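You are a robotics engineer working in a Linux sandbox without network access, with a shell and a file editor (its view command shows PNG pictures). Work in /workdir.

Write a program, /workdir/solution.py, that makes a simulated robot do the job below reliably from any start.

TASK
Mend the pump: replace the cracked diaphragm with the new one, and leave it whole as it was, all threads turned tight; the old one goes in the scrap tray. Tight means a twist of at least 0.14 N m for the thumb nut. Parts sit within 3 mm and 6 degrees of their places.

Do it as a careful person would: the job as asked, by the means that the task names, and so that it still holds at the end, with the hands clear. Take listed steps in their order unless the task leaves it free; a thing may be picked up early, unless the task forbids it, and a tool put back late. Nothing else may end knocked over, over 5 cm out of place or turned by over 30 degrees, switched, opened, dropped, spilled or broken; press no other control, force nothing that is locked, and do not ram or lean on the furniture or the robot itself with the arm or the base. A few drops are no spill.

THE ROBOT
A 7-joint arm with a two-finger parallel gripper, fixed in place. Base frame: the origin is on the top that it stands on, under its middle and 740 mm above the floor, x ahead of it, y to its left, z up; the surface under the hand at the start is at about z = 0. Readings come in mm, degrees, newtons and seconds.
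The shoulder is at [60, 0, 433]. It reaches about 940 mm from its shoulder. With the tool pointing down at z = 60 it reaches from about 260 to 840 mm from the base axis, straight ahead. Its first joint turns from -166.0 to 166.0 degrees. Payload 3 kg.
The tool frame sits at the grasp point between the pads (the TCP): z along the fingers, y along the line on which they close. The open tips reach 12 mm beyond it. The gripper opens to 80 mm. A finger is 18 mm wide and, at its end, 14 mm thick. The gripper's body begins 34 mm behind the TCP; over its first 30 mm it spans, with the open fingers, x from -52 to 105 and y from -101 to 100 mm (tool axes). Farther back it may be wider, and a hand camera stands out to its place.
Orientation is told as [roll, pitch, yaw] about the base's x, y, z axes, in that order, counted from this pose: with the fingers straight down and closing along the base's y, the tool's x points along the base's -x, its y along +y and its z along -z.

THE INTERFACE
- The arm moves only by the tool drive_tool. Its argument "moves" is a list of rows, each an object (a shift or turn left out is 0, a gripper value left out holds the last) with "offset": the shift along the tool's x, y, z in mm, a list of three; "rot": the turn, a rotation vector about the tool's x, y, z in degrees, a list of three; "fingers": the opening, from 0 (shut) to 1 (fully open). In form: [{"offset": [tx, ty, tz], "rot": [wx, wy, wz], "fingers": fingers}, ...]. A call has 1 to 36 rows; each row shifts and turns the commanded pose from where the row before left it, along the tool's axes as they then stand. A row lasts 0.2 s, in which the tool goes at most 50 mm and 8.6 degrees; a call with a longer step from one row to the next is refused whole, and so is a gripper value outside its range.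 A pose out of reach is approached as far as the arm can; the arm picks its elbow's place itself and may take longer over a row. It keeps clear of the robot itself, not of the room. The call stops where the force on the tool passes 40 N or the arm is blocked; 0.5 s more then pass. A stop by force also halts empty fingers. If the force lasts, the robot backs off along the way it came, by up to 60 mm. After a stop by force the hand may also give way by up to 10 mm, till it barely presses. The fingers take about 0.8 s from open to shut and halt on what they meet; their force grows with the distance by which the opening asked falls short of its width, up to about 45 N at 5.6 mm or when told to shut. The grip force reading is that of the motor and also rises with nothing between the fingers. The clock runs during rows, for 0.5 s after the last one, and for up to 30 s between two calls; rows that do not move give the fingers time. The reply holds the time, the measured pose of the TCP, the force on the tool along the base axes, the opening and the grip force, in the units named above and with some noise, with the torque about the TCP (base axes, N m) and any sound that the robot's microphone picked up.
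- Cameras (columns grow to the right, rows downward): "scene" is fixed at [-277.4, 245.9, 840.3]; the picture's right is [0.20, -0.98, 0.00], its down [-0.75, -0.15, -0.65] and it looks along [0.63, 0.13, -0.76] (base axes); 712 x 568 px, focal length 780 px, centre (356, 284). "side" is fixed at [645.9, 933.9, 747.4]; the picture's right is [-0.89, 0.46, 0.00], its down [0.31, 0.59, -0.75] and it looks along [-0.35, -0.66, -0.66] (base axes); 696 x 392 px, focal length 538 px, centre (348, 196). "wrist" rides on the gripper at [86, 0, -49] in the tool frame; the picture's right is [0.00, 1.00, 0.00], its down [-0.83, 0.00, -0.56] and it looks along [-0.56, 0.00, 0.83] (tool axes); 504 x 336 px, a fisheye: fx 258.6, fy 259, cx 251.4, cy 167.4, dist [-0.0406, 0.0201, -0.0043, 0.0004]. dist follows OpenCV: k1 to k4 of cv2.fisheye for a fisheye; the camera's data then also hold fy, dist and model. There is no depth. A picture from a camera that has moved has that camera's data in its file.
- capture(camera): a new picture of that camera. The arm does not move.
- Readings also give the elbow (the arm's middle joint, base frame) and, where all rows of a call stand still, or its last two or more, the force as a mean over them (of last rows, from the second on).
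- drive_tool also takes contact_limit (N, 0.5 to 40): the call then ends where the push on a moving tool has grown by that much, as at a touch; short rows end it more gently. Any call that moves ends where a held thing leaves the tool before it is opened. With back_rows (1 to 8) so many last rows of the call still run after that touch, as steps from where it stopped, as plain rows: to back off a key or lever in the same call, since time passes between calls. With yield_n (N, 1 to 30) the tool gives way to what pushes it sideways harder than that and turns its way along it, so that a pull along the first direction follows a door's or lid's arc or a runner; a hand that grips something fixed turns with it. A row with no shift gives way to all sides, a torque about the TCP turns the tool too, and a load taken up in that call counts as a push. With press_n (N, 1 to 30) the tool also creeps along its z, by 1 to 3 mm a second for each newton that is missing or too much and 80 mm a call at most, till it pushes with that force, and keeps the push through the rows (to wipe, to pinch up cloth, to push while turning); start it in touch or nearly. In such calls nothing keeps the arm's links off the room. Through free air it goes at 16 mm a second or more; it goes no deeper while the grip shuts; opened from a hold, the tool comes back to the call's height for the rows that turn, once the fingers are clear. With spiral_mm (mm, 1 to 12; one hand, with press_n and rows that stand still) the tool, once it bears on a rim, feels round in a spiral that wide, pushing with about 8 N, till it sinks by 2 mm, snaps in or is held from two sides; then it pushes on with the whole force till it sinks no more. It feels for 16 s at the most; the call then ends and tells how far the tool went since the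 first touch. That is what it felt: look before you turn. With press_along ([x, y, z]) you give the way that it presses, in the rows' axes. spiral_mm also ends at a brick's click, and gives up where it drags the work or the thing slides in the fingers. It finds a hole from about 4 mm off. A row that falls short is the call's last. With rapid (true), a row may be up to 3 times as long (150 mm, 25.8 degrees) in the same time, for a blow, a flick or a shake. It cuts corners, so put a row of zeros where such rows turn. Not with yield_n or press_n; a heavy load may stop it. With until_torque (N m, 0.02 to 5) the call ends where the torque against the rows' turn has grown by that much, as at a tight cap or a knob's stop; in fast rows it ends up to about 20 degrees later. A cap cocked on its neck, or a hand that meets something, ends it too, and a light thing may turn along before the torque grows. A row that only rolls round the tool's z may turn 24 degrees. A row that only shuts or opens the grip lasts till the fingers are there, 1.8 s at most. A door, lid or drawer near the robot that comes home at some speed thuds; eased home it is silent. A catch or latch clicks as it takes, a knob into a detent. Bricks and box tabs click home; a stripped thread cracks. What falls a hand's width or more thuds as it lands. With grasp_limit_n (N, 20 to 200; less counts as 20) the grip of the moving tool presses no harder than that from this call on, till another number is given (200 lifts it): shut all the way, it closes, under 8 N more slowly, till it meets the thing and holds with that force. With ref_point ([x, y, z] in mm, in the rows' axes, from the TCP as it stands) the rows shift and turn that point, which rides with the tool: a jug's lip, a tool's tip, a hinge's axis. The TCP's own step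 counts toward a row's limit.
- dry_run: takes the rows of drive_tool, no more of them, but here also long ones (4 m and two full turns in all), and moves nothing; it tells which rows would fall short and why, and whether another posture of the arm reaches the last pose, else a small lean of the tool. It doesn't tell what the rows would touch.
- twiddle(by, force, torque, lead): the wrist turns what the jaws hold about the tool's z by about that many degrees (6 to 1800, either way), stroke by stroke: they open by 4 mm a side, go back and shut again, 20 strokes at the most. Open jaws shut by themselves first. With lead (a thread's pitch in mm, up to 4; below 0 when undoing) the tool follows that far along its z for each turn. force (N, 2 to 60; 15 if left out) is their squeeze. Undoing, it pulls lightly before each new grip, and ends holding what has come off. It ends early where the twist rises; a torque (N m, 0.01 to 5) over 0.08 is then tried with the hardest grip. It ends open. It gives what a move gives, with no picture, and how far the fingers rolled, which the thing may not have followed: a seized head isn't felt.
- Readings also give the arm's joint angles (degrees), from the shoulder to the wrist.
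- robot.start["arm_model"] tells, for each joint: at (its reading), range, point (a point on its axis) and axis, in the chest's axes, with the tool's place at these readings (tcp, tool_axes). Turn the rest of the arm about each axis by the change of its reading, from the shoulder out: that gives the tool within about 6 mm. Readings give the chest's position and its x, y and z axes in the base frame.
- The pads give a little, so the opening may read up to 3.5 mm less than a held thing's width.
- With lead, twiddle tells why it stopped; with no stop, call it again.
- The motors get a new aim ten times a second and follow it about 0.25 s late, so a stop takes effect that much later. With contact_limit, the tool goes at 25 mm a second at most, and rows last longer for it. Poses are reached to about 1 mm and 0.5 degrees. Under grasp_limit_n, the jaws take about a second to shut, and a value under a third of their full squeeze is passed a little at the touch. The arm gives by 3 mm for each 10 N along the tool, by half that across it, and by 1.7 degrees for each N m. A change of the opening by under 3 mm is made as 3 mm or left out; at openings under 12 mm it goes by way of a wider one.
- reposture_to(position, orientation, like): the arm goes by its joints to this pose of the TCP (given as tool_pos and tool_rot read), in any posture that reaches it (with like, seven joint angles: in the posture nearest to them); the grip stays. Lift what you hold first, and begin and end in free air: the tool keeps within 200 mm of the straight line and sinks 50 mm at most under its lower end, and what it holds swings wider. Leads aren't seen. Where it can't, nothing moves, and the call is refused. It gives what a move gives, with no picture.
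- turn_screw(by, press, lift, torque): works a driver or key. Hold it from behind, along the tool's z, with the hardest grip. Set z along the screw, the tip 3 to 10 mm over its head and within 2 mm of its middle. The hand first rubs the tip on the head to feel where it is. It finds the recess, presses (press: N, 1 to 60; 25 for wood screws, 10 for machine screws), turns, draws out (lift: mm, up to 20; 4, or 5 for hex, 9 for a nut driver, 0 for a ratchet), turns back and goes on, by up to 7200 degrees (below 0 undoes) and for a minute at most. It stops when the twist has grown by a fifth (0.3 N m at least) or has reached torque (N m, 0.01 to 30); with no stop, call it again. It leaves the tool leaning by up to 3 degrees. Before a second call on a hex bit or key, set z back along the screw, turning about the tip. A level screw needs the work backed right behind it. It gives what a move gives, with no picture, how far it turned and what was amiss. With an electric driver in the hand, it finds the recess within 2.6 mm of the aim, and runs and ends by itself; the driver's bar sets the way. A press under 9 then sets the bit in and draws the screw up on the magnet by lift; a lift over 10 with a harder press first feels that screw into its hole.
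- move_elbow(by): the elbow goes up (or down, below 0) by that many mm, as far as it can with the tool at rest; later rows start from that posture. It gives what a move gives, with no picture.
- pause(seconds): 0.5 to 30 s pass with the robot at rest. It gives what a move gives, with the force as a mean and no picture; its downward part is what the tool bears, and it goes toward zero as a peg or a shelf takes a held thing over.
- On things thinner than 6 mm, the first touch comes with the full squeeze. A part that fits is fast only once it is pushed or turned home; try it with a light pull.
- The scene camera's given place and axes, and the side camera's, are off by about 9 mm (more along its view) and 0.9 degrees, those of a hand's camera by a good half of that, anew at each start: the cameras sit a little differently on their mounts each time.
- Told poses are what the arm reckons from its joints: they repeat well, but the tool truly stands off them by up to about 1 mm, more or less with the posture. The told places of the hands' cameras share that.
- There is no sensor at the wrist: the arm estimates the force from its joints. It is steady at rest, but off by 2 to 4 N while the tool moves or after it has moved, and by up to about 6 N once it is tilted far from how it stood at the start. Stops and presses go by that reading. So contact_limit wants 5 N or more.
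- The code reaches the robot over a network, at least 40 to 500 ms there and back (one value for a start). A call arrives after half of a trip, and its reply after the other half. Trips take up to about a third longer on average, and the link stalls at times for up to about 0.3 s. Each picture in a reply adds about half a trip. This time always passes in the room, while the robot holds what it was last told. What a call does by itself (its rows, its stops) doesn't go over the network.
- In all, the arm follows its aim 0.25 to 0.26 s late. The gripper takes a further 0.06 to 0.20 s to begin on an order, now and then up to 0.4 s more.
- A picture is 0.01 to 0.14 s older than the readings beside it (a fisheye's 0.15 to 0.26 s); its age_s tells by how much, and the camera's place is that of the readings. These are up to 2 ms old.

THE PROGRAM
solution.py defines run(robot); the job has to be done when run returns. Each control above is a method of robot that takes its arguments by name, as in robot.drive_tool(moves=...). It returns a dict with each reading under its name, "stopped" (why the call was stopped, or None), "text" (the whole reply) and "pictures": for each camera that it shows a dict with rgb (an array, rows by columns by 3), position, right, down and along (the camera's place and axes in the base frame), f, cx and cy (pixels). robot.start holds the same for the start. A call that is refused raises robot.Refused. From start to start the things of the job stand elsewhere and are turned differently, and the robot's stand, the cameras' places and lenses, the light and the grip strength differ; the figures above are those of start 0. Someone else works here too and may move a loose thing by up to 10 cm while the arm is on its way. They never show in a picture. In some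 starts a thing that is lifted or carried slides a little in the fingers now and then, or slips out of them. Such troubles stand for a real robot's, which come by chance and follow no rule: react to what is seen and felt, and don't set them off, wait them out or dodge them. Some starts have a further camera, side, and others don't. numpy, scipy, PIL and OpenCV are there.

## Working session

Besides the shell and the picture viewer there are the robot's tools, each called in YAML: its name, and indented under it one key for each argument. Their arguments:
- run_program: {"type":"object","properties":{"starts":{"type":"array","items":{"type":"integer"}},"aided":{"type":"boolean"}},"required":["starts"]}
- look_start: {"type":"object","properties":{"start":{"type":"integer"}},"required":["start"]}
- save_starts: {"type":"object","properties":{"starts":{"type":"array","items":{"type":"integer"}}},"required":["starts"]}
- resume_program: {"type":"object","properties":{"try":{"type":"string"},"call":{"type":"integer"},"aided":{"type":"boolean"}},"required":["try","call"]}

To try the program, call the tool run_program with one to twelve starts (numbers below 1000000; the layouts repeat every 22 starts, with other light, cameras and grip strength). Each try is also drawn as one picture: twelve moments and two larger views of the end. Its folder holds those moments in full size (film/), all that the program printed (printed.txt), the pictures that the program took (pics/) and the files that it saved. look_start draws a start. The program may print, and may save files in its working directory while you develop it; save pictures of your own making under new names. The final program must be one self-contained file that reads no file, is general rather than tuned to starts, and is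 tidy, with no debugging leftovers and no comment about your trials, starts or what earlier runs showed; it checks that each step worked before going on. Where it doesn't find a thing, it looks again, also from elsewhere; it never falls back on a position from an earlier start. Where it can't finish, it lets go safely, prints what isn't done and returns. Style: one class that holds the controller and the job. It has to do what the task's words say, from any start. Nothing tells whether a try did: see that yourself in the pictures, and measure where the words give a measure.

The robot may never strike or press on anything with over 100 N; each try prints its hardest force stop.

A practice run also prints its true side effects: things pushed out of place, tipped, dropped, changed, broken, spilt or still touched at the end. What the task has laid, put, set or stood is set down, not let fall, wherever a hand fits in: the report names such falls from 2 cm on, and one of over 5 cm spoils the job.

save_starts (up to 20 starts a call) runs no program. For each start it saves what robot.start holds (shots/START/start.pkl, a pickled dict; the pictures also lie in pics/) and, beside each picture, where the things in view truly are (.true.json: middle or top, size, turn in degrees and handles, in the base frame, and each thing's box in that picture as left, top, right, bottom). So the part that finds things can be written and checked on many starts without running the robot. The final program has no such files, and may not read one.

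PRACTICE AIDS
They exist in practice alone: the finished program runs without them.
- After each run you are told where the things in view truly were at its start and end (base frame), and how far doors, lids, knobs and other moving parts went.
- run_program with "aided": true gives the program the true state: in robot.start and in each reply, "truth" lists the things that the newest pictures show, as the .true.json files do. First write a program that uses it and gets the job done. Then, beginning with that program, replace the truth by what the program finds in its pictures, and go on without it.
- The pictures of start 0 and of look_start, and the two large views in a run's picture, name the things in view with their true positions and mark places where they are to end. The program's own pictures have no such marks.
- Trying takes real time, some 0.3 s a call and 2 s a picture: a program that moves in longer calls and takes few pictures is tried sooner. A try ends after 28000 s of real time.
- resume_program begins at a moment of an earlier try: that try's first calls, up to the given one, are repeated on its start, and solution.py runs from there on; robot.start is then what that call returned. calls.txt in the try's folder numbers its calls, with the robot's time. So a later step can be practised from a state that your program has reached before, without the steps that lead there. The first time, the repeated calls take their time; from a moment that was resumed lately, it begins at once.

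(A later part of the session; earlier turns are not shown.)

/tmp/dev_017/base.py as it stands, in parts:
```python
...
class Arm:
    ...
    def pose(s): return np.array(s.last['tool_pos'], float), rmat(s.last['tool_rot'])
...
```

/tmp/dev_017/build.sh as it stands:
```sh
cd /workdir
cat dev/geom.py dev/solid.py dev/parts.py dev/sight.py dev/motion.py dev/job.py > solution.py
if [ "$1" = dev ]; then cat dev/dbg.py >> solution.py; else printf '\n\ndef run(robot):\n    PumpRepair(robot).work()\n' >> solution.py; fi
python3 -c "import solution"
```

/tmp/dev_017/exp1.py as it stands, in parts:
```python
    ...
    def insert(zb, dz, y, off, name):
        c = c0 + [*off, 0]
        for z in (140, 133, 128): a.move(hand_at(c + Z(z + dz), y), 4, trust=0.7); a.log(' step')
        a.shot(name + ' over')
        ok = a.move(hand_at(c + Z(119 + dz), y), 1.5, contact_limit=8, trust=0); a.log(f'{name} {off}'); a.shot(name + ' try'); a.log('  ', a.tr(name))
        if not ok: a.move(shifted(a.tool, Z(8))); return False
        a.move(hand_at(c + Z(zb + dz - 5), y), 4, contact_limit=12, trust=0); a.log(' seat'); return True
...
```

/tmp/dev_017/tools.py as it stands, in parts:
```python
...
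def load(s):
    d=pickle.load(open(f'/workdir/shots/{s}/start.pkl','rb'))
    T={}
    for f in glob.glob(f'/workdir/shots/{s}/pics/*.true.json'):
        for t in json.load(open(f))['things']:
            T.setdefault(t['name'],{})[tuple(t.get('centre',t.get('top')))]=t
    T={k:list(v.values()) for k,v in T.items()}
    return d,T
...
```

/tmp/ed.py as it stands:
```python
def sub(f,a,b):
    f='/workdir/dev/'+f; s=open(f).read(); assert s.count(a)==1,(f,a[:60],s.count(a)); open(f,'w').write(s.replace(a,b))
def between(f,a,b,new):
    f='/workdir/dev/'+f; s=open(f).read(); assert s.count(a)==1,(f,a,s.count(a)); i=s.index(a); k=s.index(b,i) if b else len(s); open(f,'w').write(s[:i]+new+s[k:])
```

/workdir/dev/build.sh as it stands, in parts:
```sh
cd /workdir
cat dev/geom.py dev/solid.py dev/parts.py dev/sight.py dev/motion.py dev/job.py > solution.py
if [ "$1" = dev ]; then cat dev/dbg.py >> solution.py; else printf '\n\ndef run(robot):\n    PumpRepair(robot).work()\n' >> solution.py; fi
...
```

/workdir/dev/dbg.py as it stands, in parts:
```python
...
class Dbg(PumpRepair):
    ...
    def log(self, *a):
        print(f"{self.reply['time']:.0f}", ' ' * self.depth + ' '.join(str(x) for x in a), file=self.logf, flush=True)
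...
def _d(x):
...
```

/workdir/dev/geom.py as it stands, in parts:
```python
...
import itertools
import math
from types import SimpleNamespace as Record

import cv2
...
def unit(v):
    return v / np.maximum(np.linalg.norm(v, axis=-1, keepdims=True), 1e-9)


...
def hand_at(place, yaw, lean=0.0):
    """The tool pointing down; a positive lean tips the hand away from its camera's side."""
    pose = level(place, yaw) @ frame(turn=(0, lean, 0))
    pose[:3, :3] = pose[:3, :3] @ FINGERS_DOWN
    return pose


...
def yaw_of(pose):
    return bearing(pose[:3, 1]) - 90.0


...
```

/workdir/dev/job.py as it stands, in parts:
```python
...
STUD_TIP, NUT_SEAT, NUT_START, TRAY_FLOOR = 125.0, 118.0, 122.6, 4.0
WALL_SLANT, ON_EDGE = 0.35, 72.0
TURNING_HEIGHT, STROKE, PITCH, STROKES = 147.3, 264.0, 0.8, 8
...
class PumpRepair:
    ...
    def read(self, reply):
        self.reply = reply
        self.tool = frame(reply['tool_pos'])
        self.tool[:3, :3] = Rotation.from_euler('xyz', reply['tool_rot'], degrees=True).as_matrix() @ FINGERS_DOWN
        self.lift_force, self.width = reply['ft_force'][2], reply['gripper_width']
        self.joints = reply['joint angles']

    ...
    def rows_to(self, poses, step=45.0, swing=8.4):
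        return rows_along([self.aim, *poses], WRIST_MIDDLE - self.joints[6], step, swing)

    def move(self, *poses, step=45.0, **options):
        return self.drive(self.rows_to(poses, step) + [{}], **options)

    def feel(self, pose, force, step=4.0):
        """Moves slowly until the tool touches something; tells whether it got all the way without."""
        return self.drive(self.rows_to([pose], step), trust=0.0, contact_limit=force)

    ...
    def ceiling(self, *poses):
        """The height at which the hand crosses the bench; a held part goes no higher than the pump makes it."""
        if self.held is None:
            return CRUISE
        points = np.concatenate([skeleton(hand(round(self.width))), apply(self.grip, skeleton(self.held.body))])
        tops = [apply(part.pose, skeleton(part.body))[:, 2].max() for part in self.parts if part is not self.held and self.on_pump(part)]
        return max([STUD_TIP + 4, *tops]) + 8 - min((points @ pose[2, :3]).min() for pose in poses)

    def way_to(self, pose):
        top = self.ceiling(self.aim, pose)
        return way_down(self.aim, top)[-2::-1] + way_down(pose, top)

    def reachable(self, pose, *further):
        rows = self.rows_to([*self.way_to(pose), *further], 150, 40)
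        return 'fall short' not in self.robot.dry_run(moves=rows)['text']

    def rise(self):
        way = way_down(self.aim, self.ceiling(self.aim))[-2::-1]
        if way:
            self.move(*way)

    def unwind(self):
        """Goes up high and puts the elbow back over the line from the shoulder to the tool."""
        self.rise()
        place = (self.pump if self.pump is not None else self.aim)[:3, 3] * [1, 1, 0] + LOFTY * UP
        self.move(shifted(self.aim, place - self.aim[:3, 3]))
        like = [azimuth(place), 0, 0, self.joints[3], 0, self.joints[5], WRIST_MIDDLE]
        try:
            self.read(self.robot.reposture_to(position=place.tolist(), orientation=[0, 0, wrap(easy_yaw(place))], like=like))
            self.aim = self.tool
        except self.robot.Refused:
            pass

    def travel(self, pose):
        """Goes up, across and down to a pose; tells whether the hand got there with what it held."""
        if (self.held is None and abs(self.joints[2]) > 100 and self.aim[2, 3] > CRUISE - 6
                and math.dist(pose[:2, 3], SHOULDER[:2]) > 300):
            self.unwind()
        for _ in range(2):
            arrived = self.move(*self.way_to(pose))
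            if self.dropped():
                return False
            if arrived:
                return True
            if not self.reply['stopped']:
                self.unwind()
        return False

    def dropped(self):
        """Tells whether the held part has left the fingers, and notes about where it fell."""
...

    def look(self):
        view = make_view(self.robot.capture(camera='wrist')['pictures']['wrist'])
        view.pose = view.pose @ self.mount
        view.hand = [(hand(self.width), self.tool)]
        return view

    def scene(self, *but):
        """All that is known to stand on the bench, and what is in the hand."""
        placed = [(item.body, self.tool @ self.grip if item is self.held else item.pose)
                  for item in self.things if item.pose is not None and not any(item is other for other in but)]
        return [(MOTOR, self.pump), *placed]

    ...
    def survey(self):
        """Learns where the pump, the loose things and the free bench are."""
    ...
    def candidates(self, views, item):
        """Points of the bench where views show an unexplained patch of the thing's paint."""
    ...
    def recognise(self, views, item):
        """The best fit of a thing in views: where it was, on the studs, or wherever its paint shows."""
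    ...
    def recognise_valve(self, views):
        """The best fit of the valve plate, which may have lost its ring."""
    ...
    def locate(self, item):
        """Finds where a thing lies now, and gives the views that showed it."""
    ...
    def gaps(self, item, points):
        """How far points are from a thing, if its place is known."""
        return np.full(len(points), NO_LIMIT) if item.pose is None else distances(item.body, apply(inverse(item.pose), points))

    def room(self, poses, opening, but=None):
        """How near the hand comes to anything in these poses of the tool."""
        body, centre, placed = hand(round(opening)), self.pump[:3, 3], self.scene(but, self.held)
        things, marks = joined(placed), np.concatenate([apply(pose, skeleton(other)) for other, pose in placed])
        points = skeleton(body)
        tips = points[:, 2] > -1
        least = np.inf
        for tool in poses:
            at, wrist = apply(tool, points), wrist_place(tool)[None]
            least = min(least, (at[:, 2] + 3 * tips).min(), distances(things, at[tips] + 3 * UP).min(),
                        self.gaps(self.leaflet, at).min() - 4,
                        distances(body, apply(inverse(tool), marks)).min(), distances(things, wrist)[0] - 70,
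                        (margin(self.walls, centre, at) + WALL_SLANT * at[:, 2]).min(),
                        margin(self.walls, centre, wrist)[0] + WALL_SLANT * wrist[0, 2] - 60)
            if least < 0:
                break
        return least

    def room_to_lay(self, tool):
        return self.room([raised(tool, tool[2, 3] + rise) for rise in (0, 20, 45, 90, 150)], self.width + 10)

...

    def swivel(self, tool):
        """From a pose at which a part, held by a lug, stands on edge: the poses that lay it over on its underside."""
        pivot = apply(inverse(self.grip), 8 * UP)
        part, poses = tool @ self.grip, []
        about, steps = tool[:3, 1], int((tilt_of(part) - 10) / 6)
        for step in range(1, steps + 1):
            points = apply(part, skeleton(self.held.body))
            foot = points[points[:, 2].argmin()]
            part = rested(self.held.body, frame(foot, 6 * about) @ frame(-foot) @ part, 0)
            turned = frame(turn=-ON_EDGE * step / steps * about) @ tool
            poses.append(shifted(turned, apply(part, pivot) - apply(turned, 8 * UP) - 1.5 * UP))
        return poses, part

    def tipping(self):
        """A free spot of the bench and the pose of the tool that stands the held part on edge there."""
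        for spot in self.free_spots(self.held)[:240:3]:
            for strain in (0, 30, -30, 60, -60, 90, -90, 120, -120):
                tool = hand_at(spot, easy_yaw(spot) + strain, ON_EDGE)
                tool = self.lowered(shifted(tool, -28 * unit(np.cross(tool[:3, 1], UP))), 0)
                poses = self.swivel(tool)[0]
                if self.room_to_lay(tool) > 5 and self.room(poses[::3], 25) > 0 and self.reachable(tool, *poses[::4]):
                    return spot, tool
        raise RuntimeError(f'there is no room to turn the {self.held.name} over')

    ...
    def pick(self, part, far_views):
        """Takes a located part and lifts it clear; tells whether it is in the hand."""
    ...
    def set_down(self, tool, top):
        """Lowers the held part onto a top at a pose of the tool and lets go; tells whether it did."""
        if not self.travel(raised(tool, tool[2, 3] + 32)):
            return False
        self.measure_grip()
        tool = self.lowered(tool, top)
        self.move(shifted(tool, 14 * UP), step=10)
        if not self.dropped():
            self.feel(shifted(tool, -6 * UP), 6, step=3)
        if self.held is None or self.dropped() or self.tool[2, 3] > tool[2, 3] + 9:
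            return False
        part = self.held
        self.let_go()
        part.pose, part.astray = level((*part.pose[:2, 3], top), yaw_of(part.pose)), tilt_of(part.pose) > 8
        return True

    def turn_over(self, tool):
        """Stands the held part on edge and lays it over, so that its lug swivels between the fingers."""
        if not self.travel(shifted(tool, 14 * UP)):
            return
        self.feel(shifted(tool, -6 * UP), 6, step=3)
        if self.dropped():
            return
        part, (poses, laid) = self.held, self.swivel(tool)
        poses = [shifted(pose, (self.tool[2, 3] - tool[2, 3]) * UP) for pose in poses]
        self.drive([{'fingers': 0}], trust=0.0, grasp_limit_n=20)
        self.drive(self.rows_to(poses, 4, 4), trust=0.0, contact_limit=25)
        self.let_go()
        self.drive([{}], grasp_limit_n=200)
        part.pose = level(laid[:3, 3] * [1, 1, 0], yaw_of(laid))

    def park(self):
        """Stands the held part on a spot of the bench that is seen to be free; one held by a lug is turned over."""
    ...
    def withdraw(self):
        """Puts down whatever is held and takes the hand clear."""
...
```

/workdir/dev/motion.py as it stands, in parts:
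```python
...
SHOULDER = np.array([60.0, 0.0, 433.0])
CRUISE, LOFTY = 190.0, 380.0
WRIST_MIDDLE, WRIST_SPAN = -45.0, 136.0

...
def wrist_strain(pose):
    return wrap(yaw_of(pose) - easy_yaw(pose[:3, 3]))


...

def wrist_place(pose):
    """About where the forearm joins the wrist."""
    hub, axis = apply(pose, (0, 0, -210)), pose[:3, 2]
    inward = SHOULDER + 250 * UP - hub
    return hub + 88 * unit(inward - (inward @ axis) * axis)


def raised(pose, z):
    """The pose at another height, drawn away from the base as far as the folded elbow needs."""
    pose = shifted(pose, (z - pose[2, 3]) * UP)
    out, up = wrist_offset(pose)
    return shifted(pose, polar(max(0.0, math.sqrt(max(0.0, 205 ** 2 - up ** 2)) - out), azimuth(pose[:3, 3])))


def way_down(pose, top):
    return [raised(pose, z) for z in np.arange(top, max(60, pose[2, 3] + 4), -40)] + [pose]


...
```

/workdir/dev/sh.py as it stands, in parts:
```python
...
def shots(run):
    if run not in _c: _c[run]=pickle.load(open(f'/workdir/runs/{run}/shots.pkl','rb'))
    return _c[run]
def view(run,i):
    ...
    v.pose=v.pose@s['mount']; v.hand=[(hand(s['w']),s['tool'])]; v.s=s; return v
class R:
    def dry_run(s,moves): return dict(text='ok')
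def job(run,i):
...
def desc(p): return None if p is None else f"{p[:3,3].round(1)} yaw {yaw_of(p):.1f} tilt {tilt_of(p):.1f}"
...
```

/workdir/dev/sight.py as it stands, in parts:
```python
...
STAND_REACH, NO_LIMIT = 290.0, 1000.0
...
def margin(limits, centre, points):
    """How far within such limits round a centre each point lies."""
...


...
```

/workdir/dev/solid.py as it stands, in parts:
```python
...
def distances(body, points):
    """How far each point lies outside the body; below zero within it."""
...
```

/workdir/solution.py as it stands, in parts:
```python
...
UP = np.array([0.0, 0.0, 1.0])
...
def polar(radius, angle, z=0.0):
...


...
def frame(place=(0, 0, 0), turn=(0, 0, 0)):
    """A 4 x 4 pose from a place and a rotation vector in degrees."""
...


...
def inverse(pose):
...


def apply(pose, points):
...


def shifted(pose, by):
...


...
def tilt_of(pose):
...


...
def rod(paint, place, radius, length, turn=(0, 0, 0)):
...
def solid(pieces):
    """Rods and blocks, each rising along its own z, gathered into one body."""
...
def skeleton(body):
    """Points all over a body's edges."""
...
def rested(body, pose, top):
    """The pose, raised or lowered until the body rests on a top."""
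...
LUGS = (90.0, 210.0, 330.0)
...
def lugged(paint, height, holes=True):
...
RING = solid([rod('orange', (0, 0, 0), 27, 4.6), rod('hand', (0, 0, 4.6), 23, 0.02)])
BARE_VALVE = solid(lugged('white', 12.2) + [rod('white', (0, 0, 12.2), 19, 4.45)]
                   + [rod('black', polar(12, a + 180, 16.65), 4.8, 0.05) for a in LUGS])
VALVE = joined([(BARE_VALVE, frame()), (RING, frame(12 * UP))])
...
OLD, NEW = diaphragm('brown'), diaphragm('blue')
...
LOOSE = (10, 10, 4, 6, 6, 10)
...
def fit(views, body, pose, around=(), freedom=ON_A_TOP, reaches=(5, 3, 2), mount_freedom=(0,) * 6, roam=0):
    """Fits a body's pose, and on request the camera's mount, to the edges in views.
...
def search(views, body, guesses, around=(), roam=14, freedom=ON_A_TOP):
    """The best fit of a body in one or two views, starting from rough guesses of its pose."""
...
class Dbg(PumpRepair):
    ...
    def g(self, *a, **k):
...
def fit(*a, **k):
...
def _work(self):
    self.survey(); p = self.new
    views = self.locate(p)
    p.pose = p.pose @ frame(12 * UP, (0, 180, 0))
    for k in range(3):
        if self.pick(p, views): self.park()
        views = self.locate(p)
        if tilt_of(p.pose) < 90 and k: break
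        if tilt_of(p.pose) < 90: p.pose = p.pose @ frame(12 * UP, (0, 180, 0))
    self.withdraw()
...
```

View /workdir/runs/019_start7/film.png

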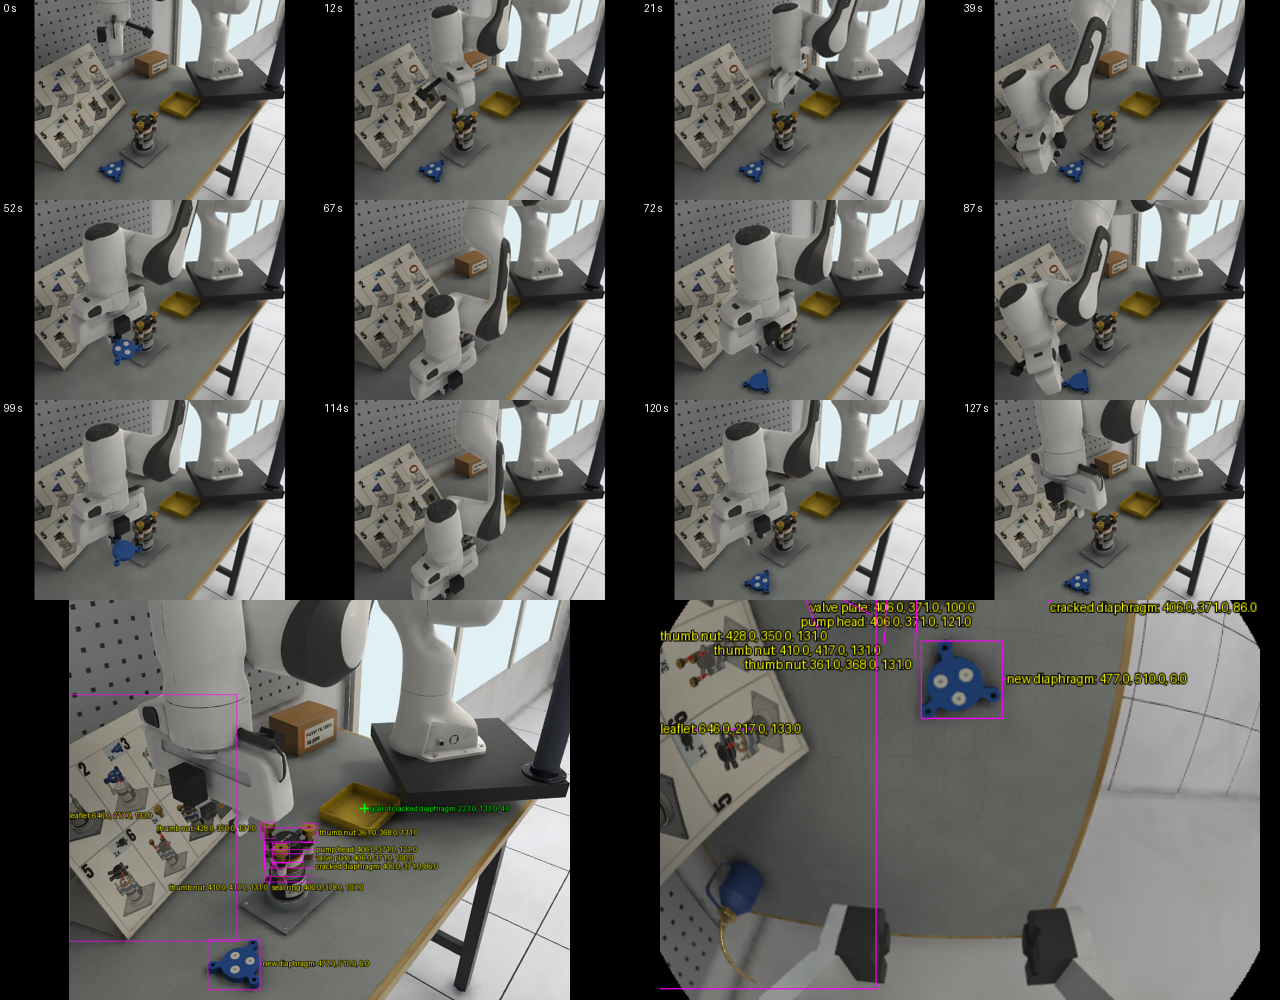

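```bash
cd /workdir; python3 - <<'E'
import sys; sys.path.insert(0,'/tmp')
from ed import *
between('job.py',"    def swivel(","    def tipping(",'''    def swivel(self, tool):
        """From a pose at which a part, held by a lug, stands on edge: the poses that lay it over on its underside."""
        pivot, about = apply(inverse(self.grip), 8 * UP), tool[:3, 1]
        part, poses = tool @ self.grip, []
        for tilt in np.arange(tilt_of(part) - 6, 10, -6):
            points = apply(part, skeleton(self.held.body))
            foot = points[points[:, 2].argmin()]
            part = rested(self.held.body, frame(foot, 6 * about) @ frame(-foot) @ part, 0)
            turned = frame(turn=np.interp(tilt, (10, 64), (-ON_EDGE, 0)) * about) @ tool
            poses.append(shifted(turned, apply(part, pivot) - apply(turned, 8 * UP) - 2.5 * UP))
        return poses, part

''')
sub('job.py',"0.35, 72.0","0.35, 76.0")
sub('job.py',"self.feel(shifted(tool, -6 * UP), 6, step=3)\n        if self.dropped():","self.feel(shifted(tool, -12 * UP), 6, step=3)\n        if self.dropped():")
sub('job.py',"contact_limit=25)","contact_limit=30)")
sub('dbg.py',"    def look(self):","""    def reachable(self, pose, *further):
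        text = self.robot.dry_run(moves=self.rows_to([*self.way_to(pose), *further], 150, 40))['text']
        if 'fall short' in text:
            self.nos = getattr(self, 'nos', 0) + 1
            if self.nos < 4 or self.nos % 40 == 0: self.log('NO', self.nos, _d(pose), text.replace('\\n', ' ')[:330])
        return 'fall short' not in text
    def look(self):""")
E
sed -i 's/    p.pose = p.pose @ frame(12 \* UP, (0, 180, 0))$/&/' dev/expA.py
cat > dev/expA.py <<'E'

def _work(self):
    self.survey(); p = self.new
    views = self.locate(p)
    fake = solid(lugged('blue', 12) + [rod('white', polar(15, a + 180, -0.3), 7.3, 0.3) for a in LUGS])
    for k in range(4):
        if tilt_of(p.pose) < 90: p.pose = p.pose @ frame(12 * UP, (0, 180, 0)); p.body = fake
        if self.pick(p, views): self.park()
        p.body = NEW
        views = self.locate(p)
    self.withdraw()
Dbg.work = _work
E
sh dev/build.sh dev; cat dev/expA.py >> solution.py
```

```text
(no output)
```

run_program:
  starts: [4,9,1]
  aided: true

```text
start 4: the program ran to its end; ended at 216 s after 113 calls; force stops 0; side effects: none; picture: runs/020_start4/film.png
truly, at the start (base frame, mm): new diaphragm middle [271.0, 24.0, 6.0], turned 52.0 degrees; valve plate middle [301.0, 265.0, 100.0], turned 45.0 degrees; pump head middle [301.0, 265.0, 121.0], turned 45.0 degrees; thumb nut middle [279.0, 286.0, 131.0], turned 45.0 degrees; thumb nut middle [297.0, 220.0, 131.0], turned 45.0 degrees; thumb nut middle [346.0, 269.0, 131.0], turned 45.0 degrees; cracked diaphragm middle [301.0, 265.0, 86.0], turned 45.0 degrees; scrap top [484.0, 506.0, 4.0], turned 48.0 degrees; leaflet middle [175.0, 505.0, 133.0], turned 55.0 degrees
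truly, at the end (base frame, mm): new diaphragm middle [448.0, 307.0, 6.0], turned 114.0 degrees; valve plate middle [301.0, 265.0, 100.0], turned 45.0 degrees; pump head middle [301.0, 265.0, 121.0], turned 45.0 degrees; thumb nut middle [279.0, 286.0, 131.0], turned 45.0 degrees; thumb nut middle [297.0, 220.0, 131.0], turned 45.0 degrees; thumb nut middle [346.0, 269.0, 131.0], turned 45.0 degrees; cracked diaphragm middle [301.0, 265.0, 86.0], turned 45.0 degrees; scrap top [484.0, 506.0, 4.0], turned 48.0 degrees; scrap tray middle [484.0, 506.0, 14.0], turned 48.0 degrees; leaflet middle [166.0, 514.0, 133.0], turned 56.0 degrees

start 9: the program ran to its end; ended at 115 s after 401 calls; force stops 0; side effects: dp diaphragm is still touched; picture: runs/020_start9/film.png
truly, at the start (base frame, mm): new diaphragm middle [263.0, -61.0, 6.0], turned -20.0 degrees; valve plate middle [500.0, 25.0, 100.0], turned 0.0 degrees; pump head middle [500.0, 25.0, 121.0], turned 0.0 degrees; thumb nut middle [500.0, 55.0, 131.0], turned 0.0 degrees; thumb nut middle [465.0, -5.0, 131.0], turned 0.0 degrees; thumb nut middle [535.0, -5.0, 131.0], turned 0.0 degrees; cracked diaphragm middle [500.0, 25.0, 86.0], turned 0.0 degrees; scrap top [800.0, 65.0, 4.0], turned 3.0 degrees; leaflet middle [551.0, 316.0, 133.0], turned 4.0 degrees
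truly, at the end (base frame, mm): new diaphragm middle [269.0, -68.0, 40.0], turned -20.0 degrees; valve plate middle [500.0, 25.0, 100.0], turned 0.0 degrees; pump head middle [500.0, 25.0, 121.0], turned 0.0 degrees; thumb nut middle [500.0, 55.0, 131.0], turned 0.0 degrees; thumb nut middle [465.0, -5.0, 131.0], turned 0.0 degrees; thumb nut middle [535.0, -5.0, 131.0], turned 0.0 degrees; cracked diaphragm middle [500.0, 25.0, 86.0], turned 0.0 degrees; scrap top [800.0, 65.0, 4.0], turned 3.0 degrees
, line 1250, in park
    spot, tool = self.tipping() if by_lug else self.standing()
                 ~~~~~~~~~~~~^^
  File "solution.py", line 1148, in tipping
    raise RuntimeError(f'there is no room to turn the {self.held.name} over')
RuntimeError: there is no room to turn the new diaphragm over

start 1: the program ran to its end; ended at 188 s after 113 calls; force stops 0; side effects: none; picture: runs/020_start1/film.png
truly, at the start (base frame, mm): new diaphragm middle [337.0, 339.0, 6.0], turned 178.0 degrees; valve plate middle [230.0, 406.0, 100.0], turned 45.0 degrees; seal ring middle [237.0, 400.0, 107.0], turned 45.0 degrees; pump head middle [230.0, 406.0, 121.0], turned 45.0 degrees; thumb nut middle [209.0, 428.0, 131.0], turned 45.0 degrees; thumb nut middle [226.0, 361.0, 131.0], turned 45.0 degrees; thumb nut middle [275.0, 410.0, 131.0], turned 45.0 degrees; cracked diaphragm middle [230.0, 406.0, 86.0], turned 45.0 degrees; scrap top [414.0, 647.0, 4.0], turned 48.0 degrees
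truly, at the end (base frame, mm): new diaphragm middle [399.0, 437.0, 6.0], turned -119.0 degrees; valve plate middle [230.0, 406.0, 100.0], turned 45.0 degrees; seal ring middle [237.0, 400.0, 107.0], turned 45.0 degrees; pump head middle [230.0, 406.0, 121.0], turned 45.0 degrees; thumb nut middle [209.0, 428.0, 131.0], turned 45.0 degrees; thumb nut middle [226.0, 361.0, 131.0], turned 45.0 degrees; thumb nut middle [275.0, 410.0, 131.0], turned 45.0 degrees; cracked diaphragm middle [230.0, 406.0, 86.0], turned 45.0 degrees; scrap top [414.0, 647.0, 4.0], turned 48.0 degrees; scrap tray middle [414.0, 647.0, 14.0], turned 48.0 degrees; leaflet middle [71.0, 549.0, 133.0], turned 51.0 degrees
```

```bash
cd /workdir; for s in 4 9 1; do echo == $s; cut -c1-400 runs/020_start$s/log.txt | grep -v -E 'recognise|pick new|park$|^ |best_grip' | head -24; done
```

```text
== 4
0 survey
21 survey=  (306.9,258.4,0.0 y45.0 t0.0) mount [ 0.6  3.7 -0.7]
27 locate= new #6 (277.5,19.0,0.0 y52.5 t0.0)
42  measure_grip= True #8 (-41.2,-0.1,13.1 y30.3 t13.9) w13.9
47  turn_over (455.8,298.0,71.6 y84.3 t104.0)
54   ! [456.5, 297.4, 69.4] 84 w 13.9 q -47 -45 row 8: F changed by 
72 locate= new #10#11 (455.3,312.5,12.3 y-5.4 t0.0v)
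88  measure_grip= True #13 (-41.0,-0.1,0.4 y-209.7 t6.7) w13.9
93  turn_over (470.1,300.4,70.6 y-245.7 t104.0)
99   ! [470.0, 299.9, 69.2] 115 w 13.9 q -46 -48 row 7: F changed by 
119 locate= new #15#16 (453.5,334.6,0.0 y-95.4 t0.0)
136  measure_grip= True #18 (-40.0,-0.2,12.7 y-90.3 t13.9) w13.9
141  turn_over (455.8,298.0,70.3 y84.3 t104.0)
148   ! [455.5, 298.0, 68.8] 84 w 13.9 q -33 -36 row 8: F changed by 
166 locate= new #20#21 (455.2,312.0,12.3 y-245.3 t0.0v)
182  measure_grip= False #23 (-39.5,-0.0,13.6 y29.3 t14.0) w13.9
187  turn_over (455.8,298.0,70.0 y84.3 t104.0)
194   ! [455.1, 297.8, 68.8] 84 w 13.9 q -26 -32 row 8: F changed by 
211 locate= new #25#26 (455.7,311.2,0.0 y-245.8 t0.0)
211 withdraw
== 9
0 survey
20 survey=  (500.7,14.6,0.0 y-0.1 t0.0) mount [ 1.4 -3.7  8.9]
26 locate= new #6 (260.5,-70.7,0.0 y-260.5 t0.0)
26  NO 1 (219.2,-77.6,15.4 y9.5 t14.0v) would fall short: row 6 (row 6: the arm would meet the robot's body; short by 72.0 mm and 0.0 degrees; no clear posture reaches the last pose from here)
41  measure_grip= False #8 (-39.7,0.1,12.6 y29.3 t13.8) w14.0
41  NO 2 (630.9,-70.9,70.0 y39.9 t104.0) would fall short: row 3, 14, 15, 16 (row 3: the arm would meet the robot's body; short by 25.0 mm and 0.0 degrees; another posture of the arm reaches the last pose)
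41  NO 3 (642.8,-79.2,70.0 y69.9 t104.0) would fall short: row 3 (row 3: the arm would meet the robot's body; short by 25.0 mm and 0.0 degrees; another posture of the arm reaches the last pose)
41  NO 40 (603.6,-96.9,70.0 y-25.9 t104.0) would fall short: row 3, 12, 13, 14, 15, 16, 17, 18, 19 (row 3: the arm would meet the robot's body; short by 25.0 mm and 0.0 degrees; another posture of the arm reaches the last pose)
41  NO 80 (642.8,-0.5,70.0 y-77.7 t104.0) would fall short: row 3 (row 3: the arm would meet the robot's body; short by 25.0 mm and 0.0 degrees; another posture of the arm reaches the last pose)
41  NO 120 (648.6,-99.2,70.0 y-25.3 t104.0) would fall short: row 3, 12, 13, 14, 15, 16, 17, 18, 19 (row 3: the arm would meet the robot's body; short by 25.0 mm and 0.0 degrees; another posture of the arm reaches the last pose)
41  NO 160 (356.4,-160.4,70.0 y-250.1 t104.0) would fall short: row 3, 6, 7, 8 (row 3: the arm would meet the robot's body; short by 25.0 mm and 0.0 degrees; another posture of the arm reaches the last pose)
41  NO 200 (678.0,-119.8,70.0 y-26.6 t104.0) would fall short: row 3, 12, 13, 14, 15, 16, 17, 18, 19 (row 3: the arm would meet the robot's body; short by 25.0 mm and 0.0 degrees; another posture of the arm reaches the last pose)
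41  NO 240 (725.4,-122.2,70.0 y5.2 t104.0) would fall short: row 3, 11, 12, 13, 14, 15, 16, 17, 18, 19 (row 3: the arm would meet the robot's body; short by 25.0 mm and 0.0 degrees; another posture of the arm reaches the last pose)
41  NO 280 (662.0,-58.1,70.0 y-52.4 t104.0) would fall short: row 3, 14, 15, 16, 17, 18, 19 (row 3: the arm would meet the robot's body; short by 25.0 mm and 0.0 degrees; another posture of the arm reaches the last pose)
41  NO 320 (574.9,114.8,70.0 y-3.2 t104.0) would fall short: row 3, 14, 15, 16, 17, 18 (row 3: the arm would meet the robot's body; short by 25.0 mm and 0.0 degrees; another posture of the arm reaches the last pose)
41  NO 360 (639.5,-157.1,70.0 y31.7 t104.0) would fall short: row 3, 12, 13, 14, 15, 16, 17 (row 3: the arm would meet the robot's body; short by 25.0 mm and 0.0 degrees; another posture of the arm reaches the last pose)
Traceback (most recent call last):
RuntimeError: there is no room to turn the new diaphragm over
== 1
0 survey
19 survey=  (237.4,399.3,0.0 y45.2 t0.0) mount [-7.9 -0.1  5.2]
28 locate= new #6 (337.8,348.7,0.0 y58.3 t0.0)
40  measure_grip= True #8 (-44.9,0.3,14.2 y30.6 t12.8) w14.0
43  turn_over (397.6,428.4,75.7 y-261.2 t104.0)
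47   ! [397.5, 428.7, 112.6] 99 w 14.0 q -31 -39 row 16: the arm was blocked; the commanded pose is now the m
51   ! [397.3, 427.8, 70.4] 99 w 14.0 q -28 -37 row 9: F changed by 
55   ! [392.3, 454.5, 66.9] 98 w 14.3 q -29 -39 SHORT
64 locate= new #10#11 (393.7,449.7,12.3 y7.8 t0.0v)
80  measure_grip= True #13 (-40.2,0.5,13.1 y-210.2 t14.6) w14.0
83  turn_over (397.6,428.4,70.4 y-261.2 t104.0)
89   ! [397.2, 429.5, 70.0] 98 w 14.0 q -25 -35 row 7: F changed by 
106 locate= new #15#16 (395.7,443.6,0.0 y-110.2 t0.0)
120  measure_grip= True #18 (-41.0,0.2,13.5 y-89.9 t14.4) w14.0
125  turn_over (397.6,428.4,71.4 y-261.2 t104.0)
131   ! [398.2, 428.6, 70.4] 99 w 14.0 q -17 -32 row 7: F changed by 
134   ! [392.5, 452.9, 66.5] 98 w 14.3 q -24 -37 SHORT
144 locate= new #20#21 (394.4,443.1,12.3 y-233.3 t0.0v)
158  measure_grip= True #23 (-40.4,-0.2,13.8 y29.5 t14.5) w14.0
162  turn_over (397.6,428.4,70.9 y-261.2 t104.0)
168   ! [398.0, 428.8, 70.5] 99 w 14.0 q -17 -32 row 7: F changed by 
185 locate= new #25#26 (389.9,441.3,0.0 y-238.5 t0.0)
185 withdraw
```

```bash
cd /workdir; python3 - <<'E'
import sys; sys.path.insert(0,'/workdir/dev')
from sh import *
for run in ('020_start4','020_start1'):
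    j=job(run,8); print(run, apply(j.leaflet.pose,(0,71,0)), yaw_of(j.leaflet.pose))
    last=None
    for i,s in enumerate(shots(run)):
        for t in s['truth'] or []:
            if t['name']=='leaflet' and (t['centre'],t['yaw'])!=last: last=(t['centre'],t['yaw']); print('  ',i,s['tag'],last)
E
ls runs/020_start1/film runs/020_start4/film
```

```text
020_start4 [192.66 491.81   0.  ] 54.85382755112266
   0 4s ([175.0, 505.0, 133.0], 55.0)
   15 117s ([166.0, 514.0, 133.0], 56.0)
020_start1 [100.14 506.73   0.  ] 42.81103022014386
   0 4s ([89.0, 525.0, 133.0], 44.0)
   10 63s ([71.0, 549.0, 133.0], 51.0)
runs/020_start1/film:
00_0s.png
01_11s.png
02_34s.png
03_47s.png
04_58s.png
05_73s.png
06_98s.png
07_114s.png
08_129s.png
09_144s.png
10_177s.png
11_188s.png

runs/020_start4/film:
00_0s.png
01_21s.png
02_34s.png
03_54s.png
04_68s.png
05_86s.png
06_99s.png
07_121s.png
08_136s.png
09_165s.png
10_187s.png
11_216s.png
```

View /workdir/runs/020_start1/film.png

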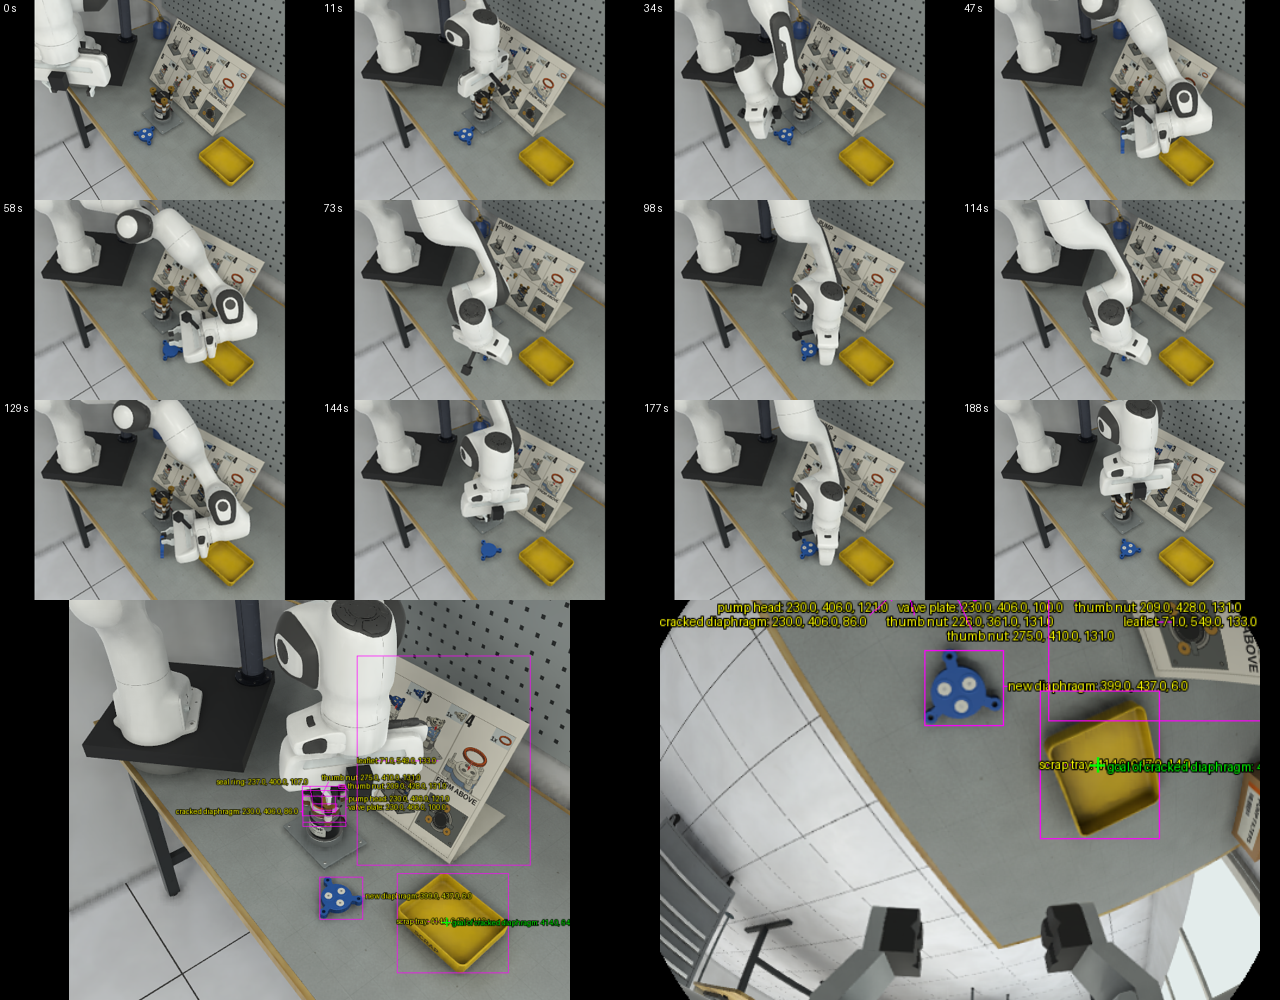

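```bash
cd /workdir; python3 - <<'E'
import sys; sys.path.insert(0,'/tmp')
from ed import *
between('motion.py',"def wrist_place(","def raised(",'''def forearm(pose):
    """The middles of balls that about cover the wrist and the forearm, which bulges to its left."""
    hub, axis = apply(pose, (0, 0, -210)), pose[:3, 2]
    span, out = math.dist(hub, SHOULDER), unit(hub - SHOULDER)
    along = min(326.0, (326 ** 2 - 430 ** 2 + span ** 2) / (2 * span))
    back = unit(SHOULDER + along * out + (80 + math.sqrt(326 ** 2 - along ** 2)) * unit(UP - out[2] * out) - hub)
    left = unit(np.cross(axis, back))
    wrist = hub + 88 * np.cross(left, axis)
    return np.array([hub - 25 * axis, wrist, wrist + 70 * left, wrist + 100 * back + 55 * left, wrist + 200 * back + 20 * left])


''')
sub('motion.py',"WRIST_MIDDLE, WRIST_SPAN = -45.0, 136.0","WRIST_MIDDLE, WRIST_SPAN, ARM_RADIUS = -45.0, 136.0, 66.0")
sub('motion.py',"""def way_down(pose, top):
    return [raised(pose, z) for z in np.arange(top, max(60, pose[2, 3] + 4), -40)] + [pose]""",
"""def way_down(pose, top, step=40):
    return [raised(pose, z) for z in np.arange(top, max(60, pose[2, 3] + 4), -step)] + [pose]""")
between('job.py',"            at, wrist = apply(tool, points)","            if least < 0:",'''            at, arm = apply(tool, points), forearm(tool)
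            least = min(least, (at[:, 2] + 3 * tips).min(), distances(things, at[tips] + 3 * UP).min(),
                        distances(body, apply(inverse(tool), marks)).min(), self.gaps(self.leaflet, at).min() - 4,
                        min(distances(things, arm).min(), arm[:, 2].min()) - ARM_RADIUS,
                        (margin(self.walls, centre, at) + WALL_SLANT * at[:, 2]).min(),
                        (margin(self.walls, centre, arm) + WALL_SLANT * arm[:, 2]).min() - ARM_RADIUS)
''')
between('job.py',"    def way_to(","    def unwind(",'''    def way_up(self, *poses, step=40):
        return way_down(self.aim, self.ceiling(self.aim, *poses), step)[-2::-1]

    def way_to(self, pose, step=40):
        return self.way_up(pose, step=step) + way_down(pose, self.ceiling(self.aim, pose))

    def reachable(self, pose, *further):
        """Asks whether the arm, once it is up, gets to a pose and on through further ones."""
        text = self.robot.dry_run(moves=self.rows_to([*self.way_to(pose), *further], 150, 40))['text']
        short = re.findall(r'\\d+', text.partition('(')[0]) if 'fall short' in text else []
        return all(int(row) <= len(self.way_up(pose)) for row in short)

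    def rise(self):
        for step in (40, NO_LIMIT):
            if not self.way_up() or self.move(*self.way_up(step=step)):
                return

''')
sub('job.py',"""        for _ in range(2):
            arrived = self.move(*self.way_to(pose))
            if self.dropped():
                return False
            if arrived:
                return True
            if not self.reply['stopped']:
                self.unwind()
        return False""","""        for attempt, step in enumerate((40, NO_LIMIT, 40)):
            if attempt == 2 and not self.reply['stopped']:
                self.unwind()
            arrived = self.move(*self.way_to(pose, step))
            if self.dropped():
                return False
            if arrived:
                return True
        return False""")
sub('geom.py',"import math\n","import math\nimport re\n")
sub('job.py',"if self.room_to_lay(tool) > 5 and self.room(poses[::3], 25) > 0 and","if self.room_to_lay(tool) > 15 and self.room(poses[::2], 25) > 2 and")
between('dbg.py',"    def reachable(","    def look(","""    def reachable(self, pose, *further):
        ok = super().reachable(pose, *further)
        if not ok:
            self.nos = getattr(self, 'nos', 0) + 1
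            if self.nos % 40 == 20: self.log('NO', self.nos, _d(pose), self.robot.dry_run(moves=self.rows_to([*self.way_to(pose), *further], 150, 40))['text'][:200])
        return ok
""")
E
sh dev/build.sh dev; python3 - <<'E'
import sys,time; sys.path.insert(0,'/workdir/dev')
from sh import *
print(forearm(hand_at((500,0,20),45)))
for run,i,p,y in (('020_start1',9,(397.6,428.4,70.4),-261.2),('020_start1',9,(397.6,428.4,112),-261.2),('020_start4',14,(470,300,70),-245.7),('020_start4',9,(455.8,298,70),84.3)):
    j=job(run,i); t=hand_at(p,y,76); print(run,j.gaps(j.leaflet,forearm(t))-66, j.room([t],25)); 
    s,tool=j.tipping(); print('   ->',desc(tool),round(wrist_strain(tool)))
E
```

```text
[[500.     0.   255.  ]
 [412.     0.   230.  ]
 [412.    70.   230.  ]
 [382.93  55.   325.68]
 [353.85  20.   421.36]]
020_start1 [ 16.53  29.21 -24.07  40.23 119.75] -24.065821369787514
   -> [383.2 429.9  75.7] yaw 68.8 tilt 104.0 -29
020_start1 [ 16.53  51.35  -1.19  63.97 144.14] -1.1918061047410902
   -> [383.2 429.9  75.7] yaw 68.8 tilt 104.0 -29
020_start4 [ 53.71 104.85  58.03 110.31 175.95] 16.880077329358812
   -> [442.2 303.2  70.6] yaw 54.3 tilt 104.0 -29
020_start4 [ 79.64 131.84  81.97 127.45 191.4 ] 15.794670771782464
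   -> [455.8 298.   71.6] yaw 84.3 tilt 104.0 2
```

View /workdir/runs/020_start4/film/06_99s.png

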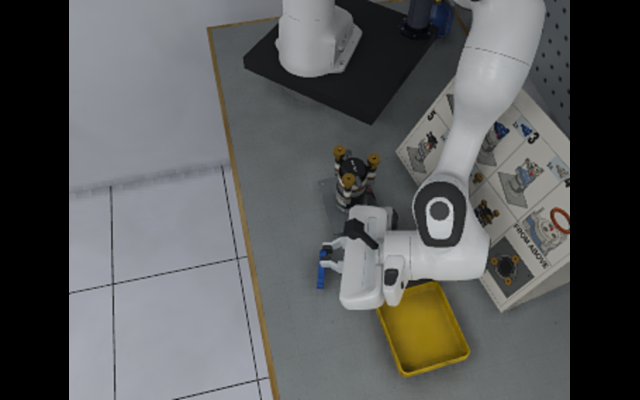

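```bash
cd /workdir; python3 - <<'E'
import sys,time; sys.path.insert(0,'/workdir/dev')
from sh import *
run='020_start4'
for i in range(12,17):
    s=shots(run)[i]; print(i,s['tag'],desc(s['tool']),[t['centre'] for t in s['truth'] if t['name']=='leaflet'])
print(load(4)[0]['arm_model'])
E
```

```text
12 81s [498.4 281.8  59.1] yaw -215.3 tilt 165.9 [[175.0, 505.0, 133.0]]
13 88s [496.3 283.2  50. ] yaw -215.3 tilt 166.1 [[175.0, 505.0, 133.0]]
14 93s [458.3 325.3 170.7] yaw -245.4 tilt 179.7 [[175.0, 505.0, 133.0]]
15 117s [449.7 344.4 190.5] yaw -245.8 tilt 179.7 [[166.0, 514.0, 133.0]]
16 119s [450.4 344.  189.7] yaw 34.1 tilt 179.9 [[166.0, 514.0, 133.0]]
{'at': [35.07, -20.92, 1.89, 151.53, 0.93, 49.38, 36.23], 'range': [[-164.0, 164.0], [-99.0, 99.0], [-164.0, 164.0], [6.0, 174.0], [-164.0, 164.0], [-33.0, 179.0], [-209.0, 119.0]], 'point': [[60.0, 0.0, 0.0], [60.0, 0.0, 0.0], [-32.4, -64.8, 295.2], [29.1, -18.4, 324.6], [306.7, 186.8, 137.3], [306.7, 186.8, 137.3], [377.7, 238.9, 30.3]], 'axis': [[0.0, 0.0, 1.0], [-0.5746, 0.8184, 0.0], [-0.2923, -0.2052, 0.9341], [-0.5995, 0.8003, -0.0118], [0.6121, 0.449, -0.6509], [-0.591, 0.8066, 0.0006], [-0.0002, 0.0006, -1.0]], 'slides': [False, False, False, False, False, False, False], 'tcp': [377.7, 239.0, -69.7], 'tool_axes': [[-1.0, 0.0, 0.0002], [0.0, 1.0, 0.0006], [-0.0002, 0.0006, -1.0]]}
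```

```bash
cd /workdir; python3 - <<'E'
import sys; sys.path.insert(0,'/tmp')
from ed import *
sub('job.py',"""                if self.room_to_lay(tool) > 15 and self.room(poses[::2], 25) > 2 and self.reachable(tool, *poses[::4]):""",
"""                if (self.gaps(self.leaflet, forearm(tool)).min() > 160 and self.room_to_lay(tool) > 10
                        and self.room(poses[::2], 25) > 2 and self.reachable(tool, *poses[::4])):""")
E
cat > dev/res.py <<'E'
"""res.py RUN SHOT 'python body' -> appends a resume harness to solution.py"""
import sys,pickle,base64,textwrap
run,i,body=sys.argv[1],int(sys.argv[2]),sys.argv[3]
s=pickle.load(open(f'/workdir/runs/{run}/shots.pkl','rb'))[i]
L=lambda x: None if x is None else x.round(5).tolist()
st=dict(pump=L(s['pump']),mount=L(s['mount']),poses=[L(p) for p in s['poses']],limits=[L(x) for x in s['limits']],old='names' not in s,bare=s.get('bare'))
open('/workdir/solution.py','a').write(f'''
_ST = {st!r}
def _work(self):
    A = lambda x: None if x is None else np.array(x)
    self.pump, self.mount = A(_ST['pump']), A(_ST['mount']); self.ground, self.walls = map(A, _ST['limits'])
    for t, p in zip([t for t in self.things if not (_ST['old'] and t is self.ring)], _ST['poses']): t.pose = A(p)
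    if _ST['bare']: self.valve.body = BARE_VALVE
    try:
{textwrap.indent(body,"        ")}
    except RuntimeError as e: print(e)
    self.withdraw()
Dbg.work = _work
''')
E
awk '$2>685 && $2<692' runs/018_start9/calls.txt | head -5; sh dev/build.sh dev; python3 dev/res.py 018_start9 91 "self.head.astray = True
self.head.pose = level((526, -105, 0), 0)
self.valve.body, self.ring.pose = BARE_VALVE, shifted(self.pump, 104 * UP)
self.bring(self.ring, self.thread_on, self.seated)
self.pick(self.ring, self.locate(self.ring)) and self.park()
self.bring(self.ring, self.thread_on, self.seated)
self.bring(self.head, self.thread_on, self.seated)"; python3 -c "import solution"
python3 - <<'E'
import sys,time; sys.path.insert(0,'/workdir/dev')
from sh import *
run='018_start9'; j=job(run,53); V=[view(run,53),view(run,54)]
j.valve.body=BARE_VALVE; j.ring.pose=shifted(j.pump,104*UP); f=j.recognise(V,j.ring); print('ring',f.score,desc(f.pose))
j=job(run,91); t=time.time(); f=j.recognise([view(run,90),view(run,91)],j.head); print('head',f.score,desc(f.pose),time.time()-t)
run='018_start6'; j=job(run,31); t=time.time(); f=j.recognise([view(run,30),view(run,31)],j.head); print('head',f.score,desc(f.pose),time.time()-t)
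run='018_start3'; j=job(run,28); t=time.time(); f=j.recognise([view(run,27),view(run,28)],j.ring); print('ring',f.score,desc(f.pose),time.time()-t)
import re
for run in ['017_start13','017_start0','017_start2','017_start8','017_start14','017_start16','017_start20']:
    L=open(f'/workdir/runs/{run}/log.txt').read(); i=int(re.search(r'at_home= valve.*?#(\d+)',L)[1]); j=job(run,i); V=[view(run,i),view(run,i+1)]
    j.valve.body=BARE_VALVE; j.valve.pose=shifted(j.pump,92*UP); h=shifted(j.pump,104*UP); f=fit(V,RING,h,j.scene(j.ring),LOOSE); g=search([view(run,i-1)],RING,[h],j.scene(j.ring),roam=8)
    k=[int(m[1]) for m in re.finditer(r'locate= valve #(\d+)[^(]*\([^,]*,[^,]*,-?0.0',L)][0]; j=job(run,k); P=j.valve.pose; j.valve.pose=None; r=j.recognise_valve([view(run,k)])
    print(run,round(f.score,2),desc(inverse(h)@f.pose),round(g.score,2),'| valve',round(r.score,2),j.valve.body is VALVE, r.pose is not None and (r.pose[:3,3]-P[:3,3]).round(1),len(j.candidates([view(run,k)],j.valve)))
E
```

```text
409 685.1 s capture
410 686.8 s drive_tool
411 686.9 s capture
ring 0.9934640522875817 [503.7  12.5 106.4] yaw -3.3 tilt 4.3
head 0.6952095849591815 [521.  -97.7  23.1] yaw -144.4 tilt 180.0 18.18636703491211
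head 0.6718592757644584 [518.7  56.6  23.1] yaw -233.2 tilt 180.0 4.044090270996094
ring 1.0 [326.6 380.4   0. ] yaw -0.9 tilt 0.0 0.2898392677307129
017_start13 1.0 [ 0.5 -0.   0.3] yaw -0.4 tilt 0.2 1.0 | valve 0.98 True [-0.7  0.4  0. ] 4
017_start0 0.97 [-0.1 -0.4  0.4] yaw -6.2 tilt 1.0 0.98 | valve 0.97 True [ 0.  -0.7  0. ] 4
017_start2 1.0 [-0.4  0.2  0.6] yaw -6.3 tilt 1.0 1.0 | valve 0.98 True [-0.5 -0.6  0. ] 3
017_start8 0.98 [-0.9 -0.2  1. ] yaw -6.5 tilt 0.4 1.0 | valve 0.96 True [-0.3 -0.2  0. ] 4
017_start14 0.95 [-0.   0.7  0.9] yaw 8.4 tilt 0.8 0.99 | valve 0.98 True [0.6 0.1 0. ] 2
017_start16 1.0 [0.3 0.4 0.6] yaw -4.5 tilt 0.5 1.0 | valve 0.96 True [-0.  -0.2  0. ] 3
017_start20 1.0 [0.4 0.4 0.8] yaw -5.1 tilt 0.5 1.0 | valve 0.98 True [-0.2 -0.1  0. ] 3
```

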